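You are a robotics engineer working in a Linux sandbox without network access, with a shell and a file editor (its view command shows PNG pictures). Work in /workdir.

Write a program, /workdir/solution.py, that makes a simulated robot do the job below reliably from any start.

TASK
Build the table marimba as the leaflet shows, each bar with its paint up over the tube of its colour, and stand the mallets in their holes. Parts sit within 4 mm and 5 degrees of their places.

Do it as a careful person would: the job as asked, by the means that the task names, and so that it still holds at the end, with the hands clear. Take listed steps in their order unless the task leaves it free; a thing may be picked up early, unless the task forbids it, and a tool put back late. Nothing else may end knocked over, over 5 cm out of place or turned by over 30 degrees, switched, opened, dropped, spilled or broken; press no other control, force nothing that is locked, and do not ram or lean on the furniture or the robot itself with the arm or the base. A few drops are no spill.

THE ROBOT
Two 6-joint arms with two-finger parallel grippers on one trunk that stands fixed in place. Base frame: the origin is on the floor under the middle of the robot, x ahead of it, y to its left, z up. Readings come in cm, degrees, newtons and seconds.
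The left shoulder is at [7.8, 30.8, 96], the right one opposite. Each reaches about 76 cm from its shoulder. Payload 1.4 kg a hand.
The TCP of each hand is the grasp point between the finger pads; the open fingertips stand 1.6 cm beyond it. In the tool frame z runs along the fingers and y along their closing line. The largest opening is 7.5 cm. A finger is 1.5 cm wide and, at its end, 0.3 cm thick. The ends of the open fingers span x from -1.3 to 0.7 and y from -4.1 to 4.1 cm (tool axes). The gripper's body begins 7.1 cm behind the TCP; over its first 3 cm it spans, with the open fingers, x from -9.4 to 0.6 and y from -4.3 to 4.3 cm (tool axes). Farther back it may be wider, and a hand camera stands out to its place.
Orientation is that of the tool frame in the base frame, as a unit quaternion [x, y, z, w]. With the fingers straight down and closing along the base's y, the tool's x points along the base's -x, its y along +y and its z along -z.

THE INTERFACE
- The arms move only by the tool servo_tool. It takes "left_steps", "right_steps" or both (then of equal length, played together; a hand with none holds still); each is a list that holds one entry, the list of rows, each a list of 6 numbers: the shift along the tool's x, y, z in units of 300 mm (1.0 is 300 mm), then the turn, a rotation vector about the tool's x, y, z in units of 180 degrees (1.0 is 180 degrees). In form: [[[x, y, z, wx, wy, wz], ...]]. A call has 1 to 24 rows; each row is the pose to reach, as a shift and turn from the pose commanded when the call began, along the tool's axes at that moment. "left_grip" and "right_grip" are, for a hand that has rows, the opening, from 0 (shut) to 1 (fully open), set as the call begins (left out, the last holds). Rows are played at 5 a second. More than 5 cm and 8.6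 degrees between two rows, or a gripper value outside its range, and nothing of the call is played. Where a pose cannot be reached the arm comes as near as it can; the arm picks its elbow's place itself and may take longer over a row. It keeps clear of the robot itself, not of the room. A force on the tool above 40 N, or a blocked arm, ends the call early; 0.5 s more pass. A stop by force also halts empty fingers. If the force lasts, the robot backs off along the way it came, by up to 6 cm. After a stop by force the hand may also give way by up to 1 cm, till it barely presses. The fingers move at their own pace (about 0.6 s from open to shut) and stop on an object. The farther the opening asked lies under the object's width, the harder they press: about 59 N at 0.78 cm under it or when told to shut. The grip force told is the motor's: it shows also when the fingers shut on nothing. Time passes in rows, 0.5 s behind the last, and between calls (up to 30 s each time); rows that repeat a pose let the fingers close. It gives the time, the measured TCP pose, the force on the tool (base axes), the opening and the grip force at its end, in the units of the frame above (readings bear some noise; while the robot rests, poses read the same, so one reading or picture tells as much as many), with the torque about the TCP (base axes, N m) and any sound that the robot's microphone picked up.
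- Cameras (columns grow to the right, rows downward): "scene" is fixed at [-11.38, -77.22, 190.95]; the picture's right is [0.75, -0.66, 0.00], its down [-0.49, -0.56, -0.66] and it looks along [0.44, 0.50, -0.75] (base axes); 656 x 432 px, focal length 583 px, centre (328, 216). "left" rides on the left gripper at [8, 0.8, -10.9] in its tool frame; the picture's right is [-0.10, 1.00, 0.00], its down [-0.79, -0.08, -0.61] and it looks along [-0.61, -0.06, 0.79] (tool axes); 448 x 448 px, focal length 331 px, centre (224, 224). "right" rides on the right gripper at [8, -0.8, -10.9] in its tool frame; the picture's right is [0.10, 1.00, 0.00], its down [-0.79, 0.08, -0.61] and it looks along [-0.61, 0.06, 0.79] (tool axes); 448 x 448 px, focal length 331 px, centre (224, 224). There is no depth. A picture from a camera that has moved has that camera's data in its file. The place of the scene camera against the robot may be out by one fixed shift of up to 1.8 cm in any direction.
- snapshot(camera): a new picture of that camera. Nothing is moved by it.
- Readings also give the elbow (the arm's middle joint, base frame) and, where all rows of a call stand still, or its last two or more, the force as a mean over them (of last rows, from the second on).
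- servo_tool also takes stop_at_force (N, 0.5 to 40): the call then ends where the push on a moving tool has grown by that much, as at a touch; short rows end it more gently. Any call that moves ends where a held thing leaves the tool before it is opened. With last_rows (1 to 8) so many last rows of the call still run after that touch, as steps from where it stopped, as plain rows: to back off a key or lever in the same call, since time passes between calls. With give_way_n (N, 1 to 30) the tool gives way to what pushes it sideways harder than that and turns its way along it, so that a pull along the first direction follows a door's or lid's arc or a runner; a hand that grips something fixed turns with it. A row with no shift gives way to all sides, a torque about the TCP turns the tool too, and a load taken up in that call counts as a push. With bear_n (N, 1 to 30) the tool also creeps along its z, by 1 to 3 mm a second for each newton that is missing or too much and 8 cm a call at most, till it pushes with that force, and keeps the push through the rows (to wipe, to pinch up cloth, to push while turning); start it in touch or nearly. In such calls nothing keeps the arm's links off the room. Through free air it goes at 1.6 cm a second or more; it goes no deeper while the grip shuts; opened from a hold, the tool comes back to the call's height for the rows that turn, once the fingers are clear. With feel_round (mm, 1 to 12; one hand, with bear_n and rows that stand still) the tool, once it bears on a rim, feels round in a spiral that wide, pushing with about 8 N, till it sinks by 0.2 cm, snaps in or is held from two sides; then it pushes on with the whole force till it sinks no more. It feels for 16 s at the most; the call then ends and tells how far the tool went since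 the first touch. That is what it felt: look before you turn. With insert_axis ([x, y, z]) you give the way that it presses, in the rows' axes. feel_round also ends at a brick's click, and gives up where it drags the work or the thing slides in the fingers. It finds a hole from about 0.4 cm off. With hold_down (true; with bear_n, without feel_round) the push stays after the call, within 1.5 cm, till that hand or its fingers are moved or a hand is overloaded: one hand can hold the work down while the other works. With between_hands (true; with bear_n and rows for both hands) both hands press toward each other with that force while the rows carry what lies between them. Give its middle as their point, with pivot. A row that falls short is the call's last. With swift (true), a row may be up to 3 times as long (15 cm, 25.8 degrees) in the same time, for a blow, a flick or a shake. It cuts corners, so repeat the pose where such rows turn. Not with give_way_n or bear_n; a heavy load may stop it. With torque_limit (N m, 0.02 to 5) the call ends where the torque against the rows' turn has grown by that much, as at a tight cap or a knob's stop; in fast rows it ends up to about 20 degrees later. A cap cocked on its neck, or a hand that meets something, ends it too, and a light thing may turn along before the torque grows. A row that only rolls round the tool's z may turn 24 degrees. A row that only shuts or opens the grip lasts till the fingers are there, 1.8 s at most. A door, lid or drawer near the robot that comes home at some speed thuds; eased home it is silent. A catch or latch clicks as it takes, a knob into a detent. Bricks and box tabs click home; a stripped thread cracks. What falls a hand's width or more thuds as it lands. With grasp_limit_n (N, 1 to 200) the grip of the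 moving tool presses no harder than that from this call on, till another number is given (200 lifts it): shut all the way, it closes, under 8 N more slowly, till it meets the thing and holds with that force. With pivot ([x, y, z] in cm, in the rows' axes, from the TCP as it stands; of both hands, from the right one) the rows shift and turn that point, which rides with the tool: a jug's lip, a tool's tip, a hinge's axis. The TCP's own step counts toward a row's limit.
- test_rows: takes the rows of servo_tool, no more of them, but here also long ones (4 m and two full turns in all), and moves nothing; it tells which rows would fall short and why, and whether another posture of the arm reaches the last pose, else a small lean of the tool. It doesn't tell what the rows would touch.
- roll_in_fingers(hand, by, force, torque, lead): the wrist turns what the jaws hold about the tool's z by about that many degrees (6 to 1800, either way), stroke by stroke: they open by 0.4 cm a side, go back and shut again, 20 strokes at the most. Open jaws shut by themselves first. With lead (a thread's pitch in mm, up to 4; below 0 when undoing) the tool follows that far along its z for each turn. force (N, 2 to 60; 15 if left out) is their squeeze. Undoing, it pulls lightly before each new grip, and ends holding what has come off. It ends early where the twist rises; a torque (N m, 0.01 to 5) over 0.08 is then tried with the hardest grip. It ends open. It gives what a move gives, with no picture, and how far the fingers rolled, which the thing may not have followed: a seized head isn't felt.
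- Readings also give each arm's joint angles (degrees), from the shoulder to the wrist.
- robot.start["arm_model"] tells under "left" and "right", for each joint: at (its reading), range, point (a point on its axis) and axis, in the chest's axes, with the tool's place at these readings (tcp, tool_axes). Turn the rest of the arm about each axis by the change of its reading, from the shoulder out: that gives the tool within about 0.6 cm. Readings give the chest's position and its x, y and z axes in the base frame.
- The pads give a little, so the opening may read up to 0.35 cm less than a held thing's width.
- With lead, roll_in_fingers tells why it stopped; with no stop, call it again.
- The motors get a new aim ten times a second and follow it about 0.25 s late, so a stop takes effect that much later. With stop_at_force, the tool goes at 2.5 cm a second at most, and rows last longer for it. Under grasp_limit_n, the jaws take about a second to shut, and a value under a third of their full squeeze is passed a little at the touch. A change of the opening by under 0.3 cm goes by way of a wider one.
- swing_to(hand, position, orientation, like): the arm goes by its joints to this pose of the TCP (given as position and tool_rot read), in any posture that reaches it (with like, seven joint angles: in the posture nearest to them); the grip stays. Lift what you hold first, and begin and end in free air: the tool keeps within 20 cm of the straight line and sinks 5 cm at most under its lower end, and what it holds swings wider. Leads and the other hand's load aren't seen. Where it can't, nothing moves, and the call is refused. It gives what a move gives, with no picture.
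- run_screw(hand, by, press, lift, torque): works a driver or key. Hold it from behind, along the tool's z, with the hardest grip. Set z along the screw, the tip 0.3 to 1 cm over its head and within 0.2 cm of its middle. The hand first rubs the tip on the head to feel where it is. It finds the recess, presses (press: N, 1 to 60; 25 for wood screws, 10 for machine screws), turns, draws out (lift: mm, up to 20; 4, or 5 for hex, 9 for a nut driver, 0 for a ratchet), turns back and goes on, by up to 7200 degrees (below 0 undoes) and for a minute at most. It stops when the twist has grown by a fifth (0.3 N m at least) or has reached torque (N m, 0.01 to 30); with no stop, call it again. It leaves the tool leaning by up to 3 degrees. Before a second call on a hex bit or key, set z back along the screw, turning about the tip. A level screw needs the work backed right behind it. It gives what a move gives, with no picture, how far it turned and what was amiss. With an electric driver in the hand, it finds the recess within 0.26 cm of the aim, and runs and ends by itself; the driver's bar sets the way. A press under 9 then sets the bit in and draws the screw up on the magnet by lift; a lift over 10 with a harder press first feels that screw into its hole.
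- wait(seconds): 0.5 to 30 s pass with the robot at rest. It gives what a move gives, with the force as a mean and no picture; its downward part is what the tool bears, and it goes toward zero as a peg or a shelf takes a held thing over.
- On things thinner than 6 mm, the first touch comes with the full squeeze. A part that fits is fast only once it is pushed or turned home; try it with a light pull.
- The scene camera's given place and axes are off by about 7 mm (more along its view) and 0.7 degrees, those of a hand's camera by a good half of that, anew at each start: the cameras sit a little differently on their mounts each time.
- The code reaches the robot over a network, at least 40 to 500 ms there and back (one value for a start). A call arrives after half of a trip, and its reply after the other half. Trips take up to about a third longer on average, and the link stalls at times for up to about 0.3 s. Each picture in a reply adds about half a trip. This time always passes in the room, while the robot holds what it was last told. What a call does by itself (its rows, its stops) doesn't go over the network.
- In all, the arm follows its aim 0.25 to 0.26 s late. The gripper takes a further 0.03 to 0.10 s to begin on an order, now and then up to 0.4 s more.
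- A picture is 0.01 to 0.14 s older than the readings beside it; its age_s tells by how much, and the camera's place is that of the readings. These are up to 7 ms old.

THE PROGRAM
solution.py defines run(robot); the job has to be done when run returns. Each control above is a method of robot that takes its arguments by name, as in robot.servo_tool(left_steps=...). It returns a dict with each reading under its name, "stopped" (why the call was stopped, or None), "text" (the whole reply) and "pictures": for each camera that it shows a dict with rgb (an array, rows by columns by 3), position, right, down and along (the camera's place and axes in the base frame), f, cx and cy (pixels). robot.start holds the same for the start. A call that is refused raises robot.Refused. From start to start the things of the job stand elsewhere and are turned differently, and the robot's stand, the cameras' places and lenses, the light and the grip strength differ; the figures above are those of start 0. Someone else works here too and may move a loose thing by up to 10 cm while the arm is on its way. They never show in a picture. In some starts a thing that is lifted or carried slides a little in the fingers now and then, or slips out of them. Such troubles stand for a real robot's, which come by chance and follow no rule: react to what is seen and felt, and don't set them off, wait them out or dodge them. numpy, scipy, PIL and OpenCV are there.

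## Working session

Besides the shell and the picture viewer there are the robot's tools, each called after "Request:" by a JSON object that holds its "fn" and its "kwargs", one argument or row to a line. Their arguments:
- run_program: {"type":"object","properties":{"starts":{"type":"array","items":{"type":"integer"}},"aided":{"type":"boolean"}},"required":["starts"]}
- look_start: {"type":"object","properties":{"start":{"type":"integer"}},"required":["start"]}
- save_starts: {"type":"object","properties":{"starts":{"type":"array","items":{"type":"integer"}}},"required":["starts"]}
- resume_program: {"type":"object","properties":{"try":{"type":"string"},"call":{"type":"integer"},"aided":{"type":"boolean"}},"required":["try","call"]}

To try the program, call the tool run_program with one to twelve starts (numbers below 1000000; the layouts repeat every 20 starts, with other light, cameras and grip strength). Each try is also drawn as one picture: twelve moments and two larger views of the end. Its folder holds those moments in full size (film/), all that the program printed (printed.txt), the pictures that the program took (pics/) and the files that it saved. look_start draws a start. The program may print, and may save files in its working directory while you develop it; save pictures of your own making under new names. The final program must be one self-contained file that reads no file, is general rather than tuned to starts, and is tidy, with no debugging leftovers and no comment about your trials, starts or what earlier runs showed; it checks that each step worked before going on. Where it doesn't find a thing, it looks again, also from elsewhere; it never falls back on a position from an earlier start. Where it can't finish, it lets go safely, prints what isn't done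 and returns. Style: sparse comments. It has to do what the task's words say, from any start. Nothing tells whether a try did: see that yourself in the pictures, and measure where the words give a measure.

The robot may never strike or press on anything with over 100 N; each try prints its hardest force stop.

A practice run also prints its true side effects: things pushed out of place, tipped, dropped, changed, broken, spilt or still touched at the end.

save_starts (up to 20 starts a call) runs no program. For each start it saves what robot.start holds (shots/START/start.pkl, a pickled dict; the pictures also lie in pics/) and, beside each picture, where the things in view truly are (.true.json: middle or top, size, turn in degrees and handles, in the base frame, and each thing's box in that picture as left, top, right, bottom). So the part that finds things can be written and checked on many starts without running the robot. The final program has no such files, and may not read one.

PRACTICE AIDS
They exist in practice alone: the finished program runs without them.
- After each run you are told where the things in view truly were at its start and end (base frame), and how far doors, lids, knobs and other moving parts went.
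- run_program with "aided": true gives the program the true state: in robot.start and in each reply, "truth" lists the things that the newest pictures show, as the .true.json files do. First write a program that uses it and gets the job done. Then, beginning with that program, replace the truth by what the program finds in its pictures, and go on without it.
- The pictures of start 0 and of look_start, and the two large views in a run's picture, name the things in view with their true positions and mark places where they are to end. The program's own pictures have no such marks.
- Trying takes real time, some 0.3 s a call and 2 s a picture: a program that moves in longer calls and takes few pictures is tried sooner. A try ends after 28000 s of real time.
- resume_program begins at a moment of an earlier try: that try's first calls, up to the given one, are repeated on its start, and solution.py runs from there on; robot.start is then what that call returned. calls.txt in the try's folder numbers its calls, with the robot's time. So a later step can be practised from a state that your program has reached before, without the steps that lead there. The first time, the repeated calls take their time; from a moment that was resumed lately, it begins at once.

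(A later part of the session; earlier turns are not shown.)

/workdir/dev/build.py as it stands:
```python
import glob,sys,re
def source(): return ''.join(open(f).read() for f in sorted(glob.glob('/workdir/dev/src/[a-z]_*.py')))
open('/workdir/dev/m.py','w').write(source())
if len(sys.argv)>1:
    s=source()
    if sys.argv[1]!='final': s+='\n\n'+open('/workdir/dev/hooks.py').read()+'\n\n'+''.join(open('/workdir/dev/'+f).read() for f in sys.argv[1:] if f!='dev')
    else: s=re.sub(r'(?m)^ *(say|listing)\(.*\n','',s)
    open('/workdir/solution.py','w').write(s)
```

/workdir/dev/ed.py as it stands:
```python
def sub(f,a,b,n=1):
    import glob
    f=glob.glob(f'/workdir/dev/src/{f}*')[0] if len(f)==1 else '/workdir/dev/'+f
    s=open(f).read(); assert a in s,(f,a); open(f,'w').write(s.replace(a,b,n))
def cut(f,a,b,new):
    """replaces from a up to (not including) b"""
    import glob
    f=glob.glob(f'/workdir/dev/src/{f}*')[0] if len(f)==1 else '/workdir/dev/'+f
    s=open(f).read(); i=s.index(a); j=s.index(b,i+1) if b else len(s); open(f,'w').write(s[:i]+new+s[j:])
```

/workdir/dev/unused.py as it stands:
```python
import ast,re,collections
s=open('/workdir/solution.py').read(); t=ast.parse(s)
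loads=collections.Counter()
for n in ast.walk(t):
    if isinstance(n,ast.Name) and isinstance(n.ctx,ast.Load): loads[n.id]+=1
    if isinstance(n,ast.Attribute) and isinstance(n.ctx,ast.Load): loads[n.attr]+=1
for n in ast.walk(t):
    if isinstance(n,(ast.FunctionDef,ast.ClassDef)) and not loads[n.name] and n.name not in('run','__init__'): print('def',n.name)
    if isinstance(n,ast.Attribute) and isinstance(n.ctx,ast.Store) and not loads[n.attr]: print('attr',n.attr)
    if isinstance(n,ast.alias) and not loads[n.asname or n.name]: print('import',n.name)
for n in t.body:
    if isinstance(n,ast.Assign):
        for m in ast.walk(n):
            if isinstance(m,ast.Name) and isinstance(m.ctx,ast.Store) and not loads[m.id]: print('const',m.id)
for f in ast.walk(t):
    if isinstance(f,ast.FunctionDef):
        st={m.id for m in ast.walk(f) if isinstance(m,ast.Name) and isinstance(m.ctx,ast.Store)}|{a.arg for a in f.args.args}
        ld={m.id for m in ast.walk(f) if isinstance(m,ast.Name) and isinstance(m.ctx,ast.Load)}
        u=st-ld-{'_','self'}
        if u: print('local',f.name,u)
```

```bash
cd /workdir/dev; grep -n "def hand_balls" -A32 src/e_*.py; grep -n "def ease" -A60 src/h_*.py
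```

```text
24:def hand_balls(opening, side):
25-    """Balls (x, y, z, radius) that fill the hand, in the tool's frame."""
26-    edges = [(0, 1, 4), (1, 2, 5), (3, 8, 8), (4, 5, 3), (5, 7, 5), (11, 10, 6), (0, 10, 4)]
27-    finger = np.concatenate([np.linspace(FINGER[a], FINGER[b], n) for a, b, n in edges]) + [0, opening / 2, 0]
28-    body = np.c_[tuple(grid([-0.9, -4.4, -7.9], [-2.9, 0, 2.9], [-7.8, -11]))]
29-    camera = place(camera_mount(side), np.c_[tuple(grid([-1.4, 0, 1.4], [-1.4, 1.4], [-0.6, -1.7]))])
30-    parts = ((np.r_[finger, finger * [1, -1, 1]], 0), (body, 1.9), (camera, 1.2),
31-             ([[5.5, 0.4 * side, -12], [2.5, 0, -12]], 1.5), ([[-4.4, 0, -15.5]], 4.2))
32-    return np.concatenate([np.c_[points, np.full(len(points), radius)] for points, radius in parts])
33-
34-
35-class Arm:
36-    def __init__(self, belief, start, name):
37-        self.name, self.side = name, 1 if name == 'left' else -1
38-        self.base = shift(6, 30 * self.side, 96)
39-        self.command = tool_pose(start, name)
40-        self.mount = camera_mount(self.side)
41-        self.joints = Joints(belief, self.base, inverse(self.base, self.command)[0])
42-        self.hand = Node(belief, self.joints, np.eye(4), spread(0.2, 0.3))
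43-        self.camera = Node(belief, self.hand, self.mount, spread(0.4, 0.3))
44-        self.held, self.fingers_seen, self.lead, self.gain = None, 0, np.zeros(6), 0.3
45-        self.read(start)
46-
47-    def read(self, reply):
48-        self.opening = reply[self.name + '_width']
49-        self.moved_to(tool_pose(reply, self.name))
50-
51-    def moved_to(self, reading):
52-        """Takes a new reading. What the offsets don't explain is known less well the farther the arm went."""
53-        q = inverse(self.base, reading)[0]
54-        way = abs(q - self.joints.q).max()
55-        keep = np.exp(-way / 30 - min(way, 0.5) / 25)
56-        self.joints.move(q)
51:    def ease(self, arm, poses, obstacles, opening, ground=5, back=0.0):
52-        """From 0 to 1: how well the arm can work at each pose, and leave it up and back; below 0 where it cannot."""
53-        flat = poses.reshape(-1, 4, 4)
54-        q, room = arm.solve(flat)
55-        score = np.minimum(np.minimum(room, arm.solve(shift(z=2.5) @ flat @ shift(z=-back))[1] + 1) / 12 - 0.1, 1)
56-        i = np.nonzero(score > 0)[0]
57-        if len(i):
58-            gaps = np.min([self.clearance(arm, shift(z=up) @ flat[i], obstacles, opening, ground=ground) for up in (0, 1.5)], 0)
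59-            score[i] = np.minimum(score[i], gaps / 0.8 - 0.1) * (1 - abs(q[i, 4:]).sum(1) / 1500)
60-        return score.reshape(poses.shape[:-2])
61-
62-    def options(self, thing, T, obstacles, spare=SPARE, lift=0.0):
63-        """For each arm and hold: how well it suits the thing at a pose, and which likeness of the thing suits it best."""
64-        alike, (grips, _, widths) = likenesses(thing), holds(thing)
65-        poses = (shift(z=lift) @ T @ alike)[:, None] @ grips
66-        slopes = abs(poses[..., Z, Y])
67-        ease, back = np.full((2, *slopes.shape), -1.0), 3 * (thing.kind == 'mallet' and lean_of(T) < 45)
68-        for width in set(widths):
69-            chosen = (widths == width) & (slopes < (0.75 if thing.fallen else 0.25))
70-            for k, arm in enumerate(self.arms):
71-                ease[k, chosen] = self.ease(arm, poses[chosen], obstacles, min(width + spare, FULL_OPENING), back=back)
72-        ease *= 1 - slopes.clip(0, 0.75) ** 2
73-        return Options(T, ease.max(1), alike[ease.argmax(1)])
74-
75-    def link(self, thing, here, there):
76-        """The best way to take the thing at one pose and to let go of it at another; its score is below 0 if there is none."""
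77-        grips, costs, widths = holds(thing)
78-        least = np.minimum(here.ease, there.ease)
79-        luck = RANDOM.uniform(0.4 if self.setbacks > 1 else 1, 1, least.shape)  # so that a plan that fails is not made again and again
80-        scores = np.where(least > 0, luck * least * (1 + 0.1 * (here.ease + there.ease) - costs), -1)
81-        k = np.unravel_index(scores.argmax(), scores.shape)
82-        return Plan(scores[k], self.arms[k[0]], here.turn[k] @ grips[k[1]], widths[k[1]], there.pose @ there.turn[k] @ inv(here.turn[k]))
83-
84-    def free_spots(self, thing, obstacles):
85-        """Poses on the table with room all round, in the part of it where the job's things lay."""
86-        lying = {'bar': np.eye(4), 'mallet': turn(Y, 87.5), 'tube': turn(Y, 87 - 1.3 * thing.number)}[thing.kind]
87-        stances = turn(Z, np.arange(0, 180 if thing.kind == 'bar' else 360, 15)) @ lying
88-        points = thing.shape.outline(np.array([0, 99.0, 0]))[0]
89-        if thing.kind == 'tube':
90-            stances = np.r_[[np.eye(4)] * 8, stances[:len(stances) * thing.fallen]]
91-        stances = shift(z=-place(stances, points)[..., Z].min(1)) @ stances
92-        x, y, k = grid(np.arange(30, 62, 2.0), np.arange(-60, 70, 2.0), np.arange(len(stances)))
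93-        poses = self.table.world() @ shift(x, y) @ stances[k]
94-        points = place(poses, points[::8])
95-        inside = (points[..., :2] @ self.region[:, :2].T + self.region[:, 2]).max((1, 2)) < 0
96-        room = np.min([obstacles.distance(points[inside] + [0, 0, up], 0) for up in (0, 4, 8)], 0)
97-        return RANDOM.permutation(poses[inside][room > 1.6])[:1500]
98-
99-    def stopover(self, thing, here, there, keep_free, dead_end=-1.0):
100-        """The best first step to a spot on the table from which the thing can go on to its place.
101-
102-        A spot from which it cannot go on scores dead_end.
103-        """
104-        obstacles, best = self.obstacles([thing]), Plan(-1)
105-        spots = self.free_spots(thing, Solids.join([obstacles, keep_free]))
106-        if here.ease.max() <= 0 or not len(spots):
107-            return best
108-        sides = turn(Z, [-60, -30, 0, 30, 60, 180] if thing.kind == 'tube' else [0, 180])
109-        grips, costs, _ = holds(thing)
110-        grips = (spots[:, None] @ sides)[:, :, None] @ grips[::3]
111-        handy = (abs(grips[..., Z, Y]) < 0.25) & (grips[..., Z, Z] < -0.6)
```

```bash
cd /workdir/dev; sed -n 1,23p src/e_*.py; sed -n 1,50p src/h_*.py; grep -n "def clearance" -A25 src/*.py; cat q17.py
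```

```text
# ---------------------------------------------------------------- arms

FULL_OPENING = 7.5
MOUNT_TURN = {1: (-28.47, -31.36, 91.82), -1: (-30.58, -27.7, 81.12)}
DRAG = np.array([0.28, 1.0, 0.47, 0.45, 0.36, 0.32])  # joint friction: how far each joint trails its command
STIFFNESS = np.array([140, 140, 140, 17.5, 17.5, 17.5])  # N cm for each degree
SAG = np.array([0, 0.1, 0.2, 0, 0, 0])
PART_WEIGHT = 0.35


def camera_pose(picture):
    return pose(Rotation.from_matrix(np.c_[picture['right'], picture['down'], picture['along']]), picture['position'])


def tool_pose(reply, name):
    return pose(Rotation.from_quat(reply[name + '_tool_rot']), reply[name + '_position'])


def camera_mount(side):
    return exp(np.r_[8, 0.8 * side, -10.9, MOUNT_TURN[side]])




# ---------------------------------------------------------------- planning grips

Holds = namedtuple('Holds', 'poses costs widths')
Plan = namedtuple('Plan', 'score arm hold width goal', defaults=[None] * 4)
Options = namedtuple('Options', 'pose ease turn')
SPARE = 1.75  # how much wider than a part the jaws come to it


def likenesses(thing):
    """The turns that leave the thing looking the same."""
    return turn(Z, np.arange(0, 360, 180 if thing.kind in ('bar', 'rail') else 10))


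def tip_drop(tilt):
    """How far the lowest point of the fingers lies under the TCP."""
    return 1.6 * np.cos(tilt * RAD) + 0.55 * abs(np.sin(tilt * RAD))


def tube_holds(k, fallen):
    top, tilt = TUBE_HEIGHT[k], np.r_[0:63:4.0, 68:181:8.0, -172:0:8.0]
    on_collar = (shift(z=top - 0.9 + 0.3 * np.cos(tilt * RAD)) @ reaching(0, tilt) @ shift(z=-0.9),
                 np.minimum(abs(tilt - 25) / 100 + 0.15 * (tilt < 0), 0.5), np.full(len(tilt), 2 * COLLAR_RADIUS))
    on_body = shift(z=1.1) @ reaching(0, np.arange(124, 261, 8)) @ shift(z=-0.9), np.full(18, 0.6), np.full(18, 3.38 - 0.1 * k)
    roll, short = grid([90, -90], [0, 0.4, 0.8])
    on_ends = shift(z=top / 2) @ turn(Y, 90) @ turn(Z, roll) @ shift(z=-short), 0.4 + short / 4, np.full(6, top)
    kinds = [on_ends, on_body, on_collar][2 if not fallen else 0 if top < FULL_OPENING - 0.5 else 1:]
    return Holds(*map(np.concatenate, zip(*kinds)))


def holds(thing):
    """Hand poses in the thing's frame, what speaks against each, and how wide the thing is between the jaws."""
    if thing.kind == 'tube':
        return tube_holds(thing.number, thing.fallen)
    if thing.kind == 'bar':
        tilt, back = grid(np.arange(0, 51, 5.0), np.arange(0, BAR_LENGTH[thing.number] / 2 - 2, 1.25))
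        return Holds(shift(-back, 0, 0.2 + tip_drop(tilt)) @ reaching(0, tilt), abs(tilt - 25) / 100 + back / 25, np.full(len(tilt), BAR_WIDTH))
    tilt, low, short = grid(np.arange(64, 96, 5.0), [2.4, 3, 3.6], [0.5, 1.15])  # low enough for the camera to see the tip
    costs = (tilt - 64) / 120 + abs(low - 3) / 12 + 0.3 * (short > 1)
    return Holds(shift(z=-low) @ reaching(0, tilt) @ shift(z=-short), costs, np.full(len(tilt), 1.0))


def pin_holds(side):
    heading, tilt = grid(np.arange(-45, 46, 7.5), np.arange(16, 68, 3.0))
    on_pin = shift(0, side * END_PIN, FELT_TOP + 0.3 + tip_drop(tilt)) @ turn(Z, heading) @ shift(-0.8 * np.sin(tilt * RAD))
    return Holds(on_pin @ reaching(0, tilt), abs(tilt - 30) / 150 + abs(heading) / 300, 0.3)


class Planner(Rig):
src/g_motion.py:82:    def clearance(self, arm, poses, obstacles, opening=None, load=None, ground=1):
src/g_motion.py-83-        """The gap between the arm, with its load, and all else, at each hand pose."""
src/g_motion.py-84-        centres, radii = arm.balls(poses, opening)
src/g_motion.py-85-        if load:
src/g_motion.py-86-            points = load.shape.outline(np.array([99.0, 0, 0]))[0][::5]
src/g_motion.py-87-            centres = np.concatenate([centres, place(poses @ load.T, points)], 1)
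src/g_motion.py-88-            radii = np.r_[radii, np.zeros(len(points))]
src/g_motion.py-89-        return np.minimum(obstacles.distance(centres, radii), ground * ((centres[..., Z] - radii).min(1) - self.table.T[Z, 3]))
src/g_motion.py-90-
src/g_motion.py-91-    def apart(self, arm, poses, other_pose=None):
src/g_motion.py-92-        """The gap to the other arm."""
src/g_motion.py-93-        other = self.arms[arm is self.arms[0]]
src/g_motion.py-94-        mine, theirs = arm.balls(poses), other.balls((other.pose() if other_pose is None else other_pose).reshape(-1, 4, 4))
src/g_motion.py-95-        a, b = np.nonzero(mine[1])[0], np.nonzero(theirs[1])[0]
src/g_motion.py-96-        return (norm(mine[0][:, a, None] - theirs[0][:, None, b]) - mine[1][a, None] - theirs[1][b]).min((1, 2))
src/g_motion.py-97-
src/g_motion.py-98-    def raised(self, arm, T, height):
src/g_motion.py-99-        """The pose lifted to a height, and drawn in toward the shoulder as far as the reach demands."""
src/g_motion.py-100-        inward = unit((arm.base - T)[:3, 3] * [1, 1, 0])
src/g_motion.py-101-        poses = shift(*(np.outer([0, 1, 2, 4, 6, 9, -3, -6], inward) + [0, 0, max(height - T[Z, 3], 0)]).T) @ T
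src/g_motion.py-102-        ok = arm.solve(poses)[1] > 1
src/g_motion.py-103-        return poses[ok.argmax()] if ok.any() else T
src/g_motion.py-104-
src/g_motion.py-105-    def ways(self, arm, stops, swing):
src/g_motion.py-106-        """Paths of joint angles through the stops over ever higher tops, in straight lines or in one swing."""
src/g_motion.py-107-        def straight(*poses):
exec(open('/workdir/dev/pv.py').read().split("def picture")[0])
for n in (191,192,197,198,203,204,211,212,217,218):
    w,a,v,d=load('034_start174',n); T=a.pose()
    out=[]
    for b in (w.bars[0],w.bars[2]):
        P=place(inv(T)@b.world(),b.shape.skin); P=P[np.argsort(abs(P[:,1]))[:4]]
        c,r=a.balls(T[None]); g=np.array([b.shape.fences.moved(b.world()).distance(c[:,k:k+1],r[k])[0] for k in range(len(r))]); k=g.argmin()
        out.append(f'{b.name} gap {g[k]:.2f} ball {place(inv(T),c[0,k]).round(1)} r{r[k]} corners {P[[0,1,3]].round(1).tolist()}')
    print(n,d['calls'],T[:3,3].round(1),*out,sep='\n   ')
```

```bash
cd /workdir/dev; grep -n "^FINGER" -A6 src/*.py; python q17.py 2>&1 | tail -32; sed -n 56,110p src/e_*.py
```

```text
src/b_shapes.py:243:FINGER = np.array([[0.84, 2.27, -5.5], [0.57, 0.75, -1.15], [0.55, 0.27, 1.6], [0.47, 0.02, 1.6], [-0.55, 0.02, 1.6],
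src/b_shapes.py-244-                   [-1.68, 0.01, 0.37], [-3.1, 0.1, -1.33], [-6.1, 0.09, -3.83],
src/b_shapes.py-245-                   [0.6, 0.2, -5.5], [-7.5, 0.1, -5.5], [-7.5, 2.2, -5.5], [-0.55, 0.25, 1.6]])
src/b_shapes.py-246-
src/b_shapes.py-247-
src/b_shapes.py-248-def finger_shape(opening):
src/b_shapes.py-249-    s = Shape()
   red bar gap 3.00 ball [ 0.8  4.9 -5.5] r0.0 corners [[-17.4, 0.1, -0.5], [-16.8, 0.1, 0.5], [-14.8, -1.3, -2.3]]
   yellow bar gap 0.82 ball [-7.5 -4.8 -5.5] r0.0 corners [[-10.5, -4.2, -4.0], [-11.2, -4.2, -4.9], [-8.6, -5.7, -6.8]]
203
   524
   [47.8  2.4 78.1]
   red bar gap 3.00 ball [ 0.8  4.9 -5.5] r0.0 corners [[-19.2, 0.6, -1.1], [-18.6, 0.6, -0.1], [-16.4, -0.9, -2.7]]
   yellow bar gap 1.12 ball [-7.9 -2.9 -7.8] r1.9 corners [[-11.9, -3.8, -3.9], [-12.5, -3.8, -4.9], [-9.7, -5.2, -6.5]]
204
   526
   [47.4  2.1 76.4]
   red bar gap 3.00 ball [ 0.8  4.9 -5.5] r0.0 corners [[-20.3, 0.5, -2.3], [-19.8, 0.5, -1.3], [-17.6, -1.0, -3.9]]
   yellow bar gap 1.43 ball [-7.9 -2.9 -7.8] r1.9 corners [[-13.1, -3.9, -5.1], [-13.6, -3.9, -6.1], [-10.9, -5.4, -7.7]]
211
   546
   [49.2  5.7 77.9]
   red bar gap 3.00 ball [ 0.8  4.9 -5.5] r0.0 corners [[-16.4, 0.0, 0.1], [-15.6, 0.0, 1.0], [-14.0, -1.4, -2.0]]
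   yellow bar gap 0.62 ball [-7.5 -4.8 -5.5] r0.0 corners [[-9.8, -4.3, -4.0], [-10.5, -4.3, -4.9], [-8.1, -5.8, -7.0]]
212
   551
   [49.5  5.4 76.9]
   red bar gap 3.00 ball [ 0.8  4.  -5.5] r0.0 corners [[-17.1, 0.6, -0.9], [-16.4, 0.6, 0.0], [-14.6, -0.9, -2.9]]
   yellow bar gap 0.57 ball [-7.9 -2.9 -7.8] r1.9 corners [[-10.4, -3.8, -4.8], [-11.2, -3.8, -5.7], [-8.7, -5.3, -7.8]]
217
   565
   [47.   3.  78.1]
   red bar gap 3.00 ball [ 0.8  4.9 -5.5] r0.0 corners [[-15.9, -0.3, -0.3], [-16.6, -0.3, -1.2], [-18.4, 1.5, 1.4]]
   yellow bar gap 2.06 ball [-7.5 -4.8 -5.5] r0.0 corners [[-12.5, -3.7, -2.6], [-13.2, -3.8, -3.5], [-10.7, -5.6, -5.3]]
218
   567
   [46.9  3.4 76.3]
   red bar gap 3.00 ball [ 0.8  4.9 -5.5] r0.0 corners [[-17.3, -0.6, -2.8], [-16.7, -0.6, -1.8], [-19.8, 1.2, -1.0]]
   yellow bar gap 2.26 ball [-7.5 -4.8 -5.5] r0.0 corners [[-13.9, -3.9, -5.2], [-13.3, -4.0, -4.2], [-10.8, -5.8, -6.0]]
        self.joints.move(q)
        self.hand.T = exp(keep * log(self.hand.T))
        self.hand.belief.fade(self.hand.slot, keep, (1 - keep ** 2) * spread(0.2, 0.3))

    def pose(self):
        return self.hand.world()

    def solve(self, T):
        """True joint angles for true hand poses, and the room to the limits of the motors."""
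        q, room = inverse(self.base, T @ inv(self.hand.T))
        motor = q - self.joints.offset
        room = np.minimum(room, np.minimum(motor - JOINT_LOW, JOINT_HIGH - motor)[..., [0, 1, 3, 4, 5]].min(-1))
        return q, room

    def at(self, q):
        return forward(self.base, q) @ self.hand.T

    def balls(self, T, opening=None):
        """Centres and radii of the balls that fill the arm at a stack of hand poses."""
        hand = hand_balls(self.opening if opening is None else opening, self.side)
        frames = joint_frames(self.base, self.solve(T)[0])
        elbow, wrist, swivel = (frames[k][..., :3, 3] for k in (2, 3, 4))
        links = [swivel, (swivel + wrist) / 2] + [wrist + (elbow - wrist) * t for t in np.linspace(0, 1, 6)]
        motor = place(frames[4], [[6.2, 0, 0]])
        return np.concatenate([place(T, hand[:, :3]), motor, np.stack(links, -2)], -2), np.r_[hand[:, 3], 3.5, [4.2] * len(links)]

    def trim(self, q):
        """Rows are relative: a steady miss of the aim means that the robot's command differs from the one noted here."""
        miss = log(inv(forward(self.base, q)) @ self.joints.world())
        self.command = self.command @ exp(self.gain * np.clip(miss, -1.5, 1.5))
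        self.gain = max(0.6 * self.gain, 0.2)

    def strain(self, q, push):
        """How far the joints' commands must lie beyond the joints for the fingertips to push with a force."""
        *frames, tool = joint_frames(self.base, q)
        tip = place(tool, [0, 0, 1.6])
        return np.array([np.cross(tip - T[:3, 3], push) @ T[:3, axis] for T, axis in zip(frames, JOINT_AXES)]) / STIFFNESS

    def commands(self, path, push):
        """Tool poses to command for a path of true joint angles. Each joint's command leads it by its friction."""
        way, true, play = [], self.joints.true(), np.array([self.joints.play, 0, 0, 0, 0, 0])
        push = np.add(push, [0, 0, PART_WEIGHT if self.held else 0])
        for q in path:
            going = abs(q - true) > 0.04
            self.lead, true = np.where(going, np.sign(q - true), self.lead), np.where(going, q, true)
            play[0] = -Joints.PLAY * self.lead[0] if going[0] else play[0]
            way.append(true - self.joints.offset - play - SAG + self.lead * DRAG + self.strain(q, push))
        return forward(self.base, np.maximum(way + way[-1:], np.where(np.arange(6) == 2, 4, -999)))
```

```bash
cd /workdir/dev; cat > e_.py <<'EOF'
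from ed import *
sub('e', """    parts = ((np.r_[finger, finger * [1, -1, 1]], 0), (body, 1.9), (camera, 1.2),
""", """    slides = [[-7.9, y * (opening / 2 + 1.3), -6.8] for y in (-1, 1)]
    parts = ((np.r_[finger, finger * [1, -1, 1]], 0), (slides, 1.8), (body, 1.9), (camera, 1.2),
""")
EOF
python e_.py; python build.py; python q17.py 2>&1 | grep -E "^[0-9]|yellow" | cut -c1-70; head -30 fk3.py
```

```text
191
   yellow bar gap -0.30 ball [-7.9 -3.9 -6.8] r1.8 corners [[-8.4, -4.
192
   yellow bar gap -0.03 ball [-7.9 -3.9 -6.8] r1.8 corners [[-9.0, -4.
197
   yellow bar gap -0.04 ball [-7.9 -3.9 -6.8] r1.8 corners [[-10.4, -4
198
   yellow bar gap 0.03 ball [-7.9 -3.9 -6.8] r1.8 corners [[-10.5, -4.
203
   yellow bar gap 0.05 ball [-7.9 -3.9 -6.8] r1.8 corners [[-11.9, -3.
204
   yellow bar gap 0.37 ball [-7.9 -4.  -6.8] r1.8 corners [[-13.1, -3.
211
   yellow bar gap -0.13 ball [-7.9 -3.9 -6.8] r1.8 corners [[-9.8, -4.
212
   yellow bar gap 0.26 ball [-7.9 -3.  -6.8] r1.8 corners [[-10.4, -3.
217
   yellow bar gap 1.25 ball [-7.9 -3.9 -6.8] r1.8 corners [[-12.5, -3.
218
   yellow bar gap 1.22 ball [-7.9 -3.9 -6.8] r1.8 corners [[-13.9, -3.
"""fk3.py SEED RUN..: planner fuzz from the first checkpoint after the rails"""
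exec(open('/workdir/dev/fake.py').read().split("if __name__=='__main__':\n    for k in [int")[0])
import pickle,re,zlib
class Fuzz(Fake):
    def free(s,t,T):
        return s.obstacles([t]).distance(place(s.table.world()@T,t.shape.outline(np.array([0,99.,0]))[0])[None],0)[0]>.1
    def drag(s,bar,st):
        T0=bar.T; Fake.drag(s,bar,st)
        for _ in range(10):
            T=shift(*s.rng.normal(size=2)*.6)@bar.T@turn(Z,s.rng.normal()*9)
            if s.free(bar,T): bar.T=T; break
    def take(s,thing,plans):
        if thing.kind=='bar' and s.rng.random()<.1:
            for _ in range(30):
                a=s.rng.uniform(0,6.3); d=s.rng.uniform(3,10)
                T=shift(d*np.cos(a),d*np.sin(a))@thing.T@turn(Z,s.rng.normal()*15)
                if s.free(thing,T) and (place(T,thing.shape.skin)[:,:2]@s.region[:,:2].T+s.region[:,2]).max()<1:
                    thing.T=T; s.doubted=[]; raise Trouble(f'{thing.name[:3]} moved')
        Fake.take(s,thing,plans)
seed=int(sys.argv[1])
for run_ in sys.argv[2:]:
    ck=None
    for l in open(f'/workdir/runs/{run_}/log.txt'):
        if 'CHECKPOINT' in l: ck=l.split()[3]
        if re.search(r'(FIT_IN|SET_DOWN|DRAG) \w+ bar',l): break
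    w=Fuzz(_r); set_state(w,pickle.load(open(f'/workdir/runs/{run_}/ck/{ck}.pkl','rb')))
    w.rng=np.random.default_rng(seed+zlib.crc32(run_.encode())); RANDOM=np.random.default_rng(w.rng.integers(1e9)); LOG.clear(); t0=time.time()
    try: w.work(); end=[t.name for t in w.undone()] or 'ok'
    except Exception as e:
        end=repr(e); pickle.dump(get_state(w),open(f'/tmp/stuck_{seed}_{run_}.pkl','wb'))
```

```bash
cd /workdir/dev; (timeout 280 python fake.py 14 > ../tmp/f14.txt 2>&1 & timeout 280 python fake.py -a 17 > ../tmp/f17.txt 2>&1; wait); tail -5 ../tmp/f14.txt | cut -c1-400; tail -5 ../tmp/f17.txt | cut -c1-400
```

```text
14 181s ok +yel.8 >pur.4 ~red +red.9 >whi.8 ~blu >blu.7 ~ora >ora.3 +ora.4 ~gre +gre.3 +whi.9 +blu.9 >tea.3 +tea.3 >pur.4 +pur.4 +mal.8 >mal.4 +mal.5
17 198s ok +red.1 +ora.0 +gre.0 +yel.6 +tea.8 +blu.6 +rai.0 +rai.1 +yel.8 >pur.4 ~red +red.0 >whi.7 ~blu >blu.6 ~ora >ora.3 +ora.4 ~gre +gre.3 +whi.9 +blu.8 >tea.3 +tea.3 >pur.3 +pur.4 +mal.8 +mal.4
```

```bash
cd /workdir/dev; (timeout 400 python fk3.py 1 034_start174 034_start169 034_start195 > ../tmp/g1.txt 2>&1 & timeout 400 python fk3.py 2 033_start154 034_start160 034_start177 > ../tmp/g2.txt 2>&1; wait); cat ../tmp/g1.txt ../tmp/g2.txt | cut -c1-400
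```

```text
034_start174 168s ok +yel >pur ~red +red >whi ~blu >blu ~ora >ora +ora ~gre +gre !gre  +gre +whi +blu !blu  +blu >tea +tea >pur +pur +mal >mal +mal
033_start154 189s ok +yel >pur !pur  >pur ~red +red >whi ~blu >blu ~ora >ora +ora ~gre +gre +whi +blu >tea +tea >pur !pur  >pur +pur +mal >mal +mal
034_start160 198s ok +yel >pur ~red +red >whi ~blu ~ora ~ora >ora +ora !ora  +ora ~gre +gre +whi +blu >tea +tea >pur +pur !pur  +pur +mal >mal +mal
```

```bash
cd /workdir/dev; cp -r src bak/src_035; python build.py final; python unused.py; cd /workdir; python -c "import solution; print(solution.run)"; wc solution.py; grep -nE "open\(|pickle|say\(|listing\(|truth|print\(" solution.py; cp solution.py dev/bak/final_035.py
```

```text
<function run at 0x7fc1eb750ae0>
  1948  12842 103162 solution.py
1945:        print('Stopped:', trouble)
1948:    print('Not in place: ' + ', '.join(left) if left else 'The marimba is built.')
```

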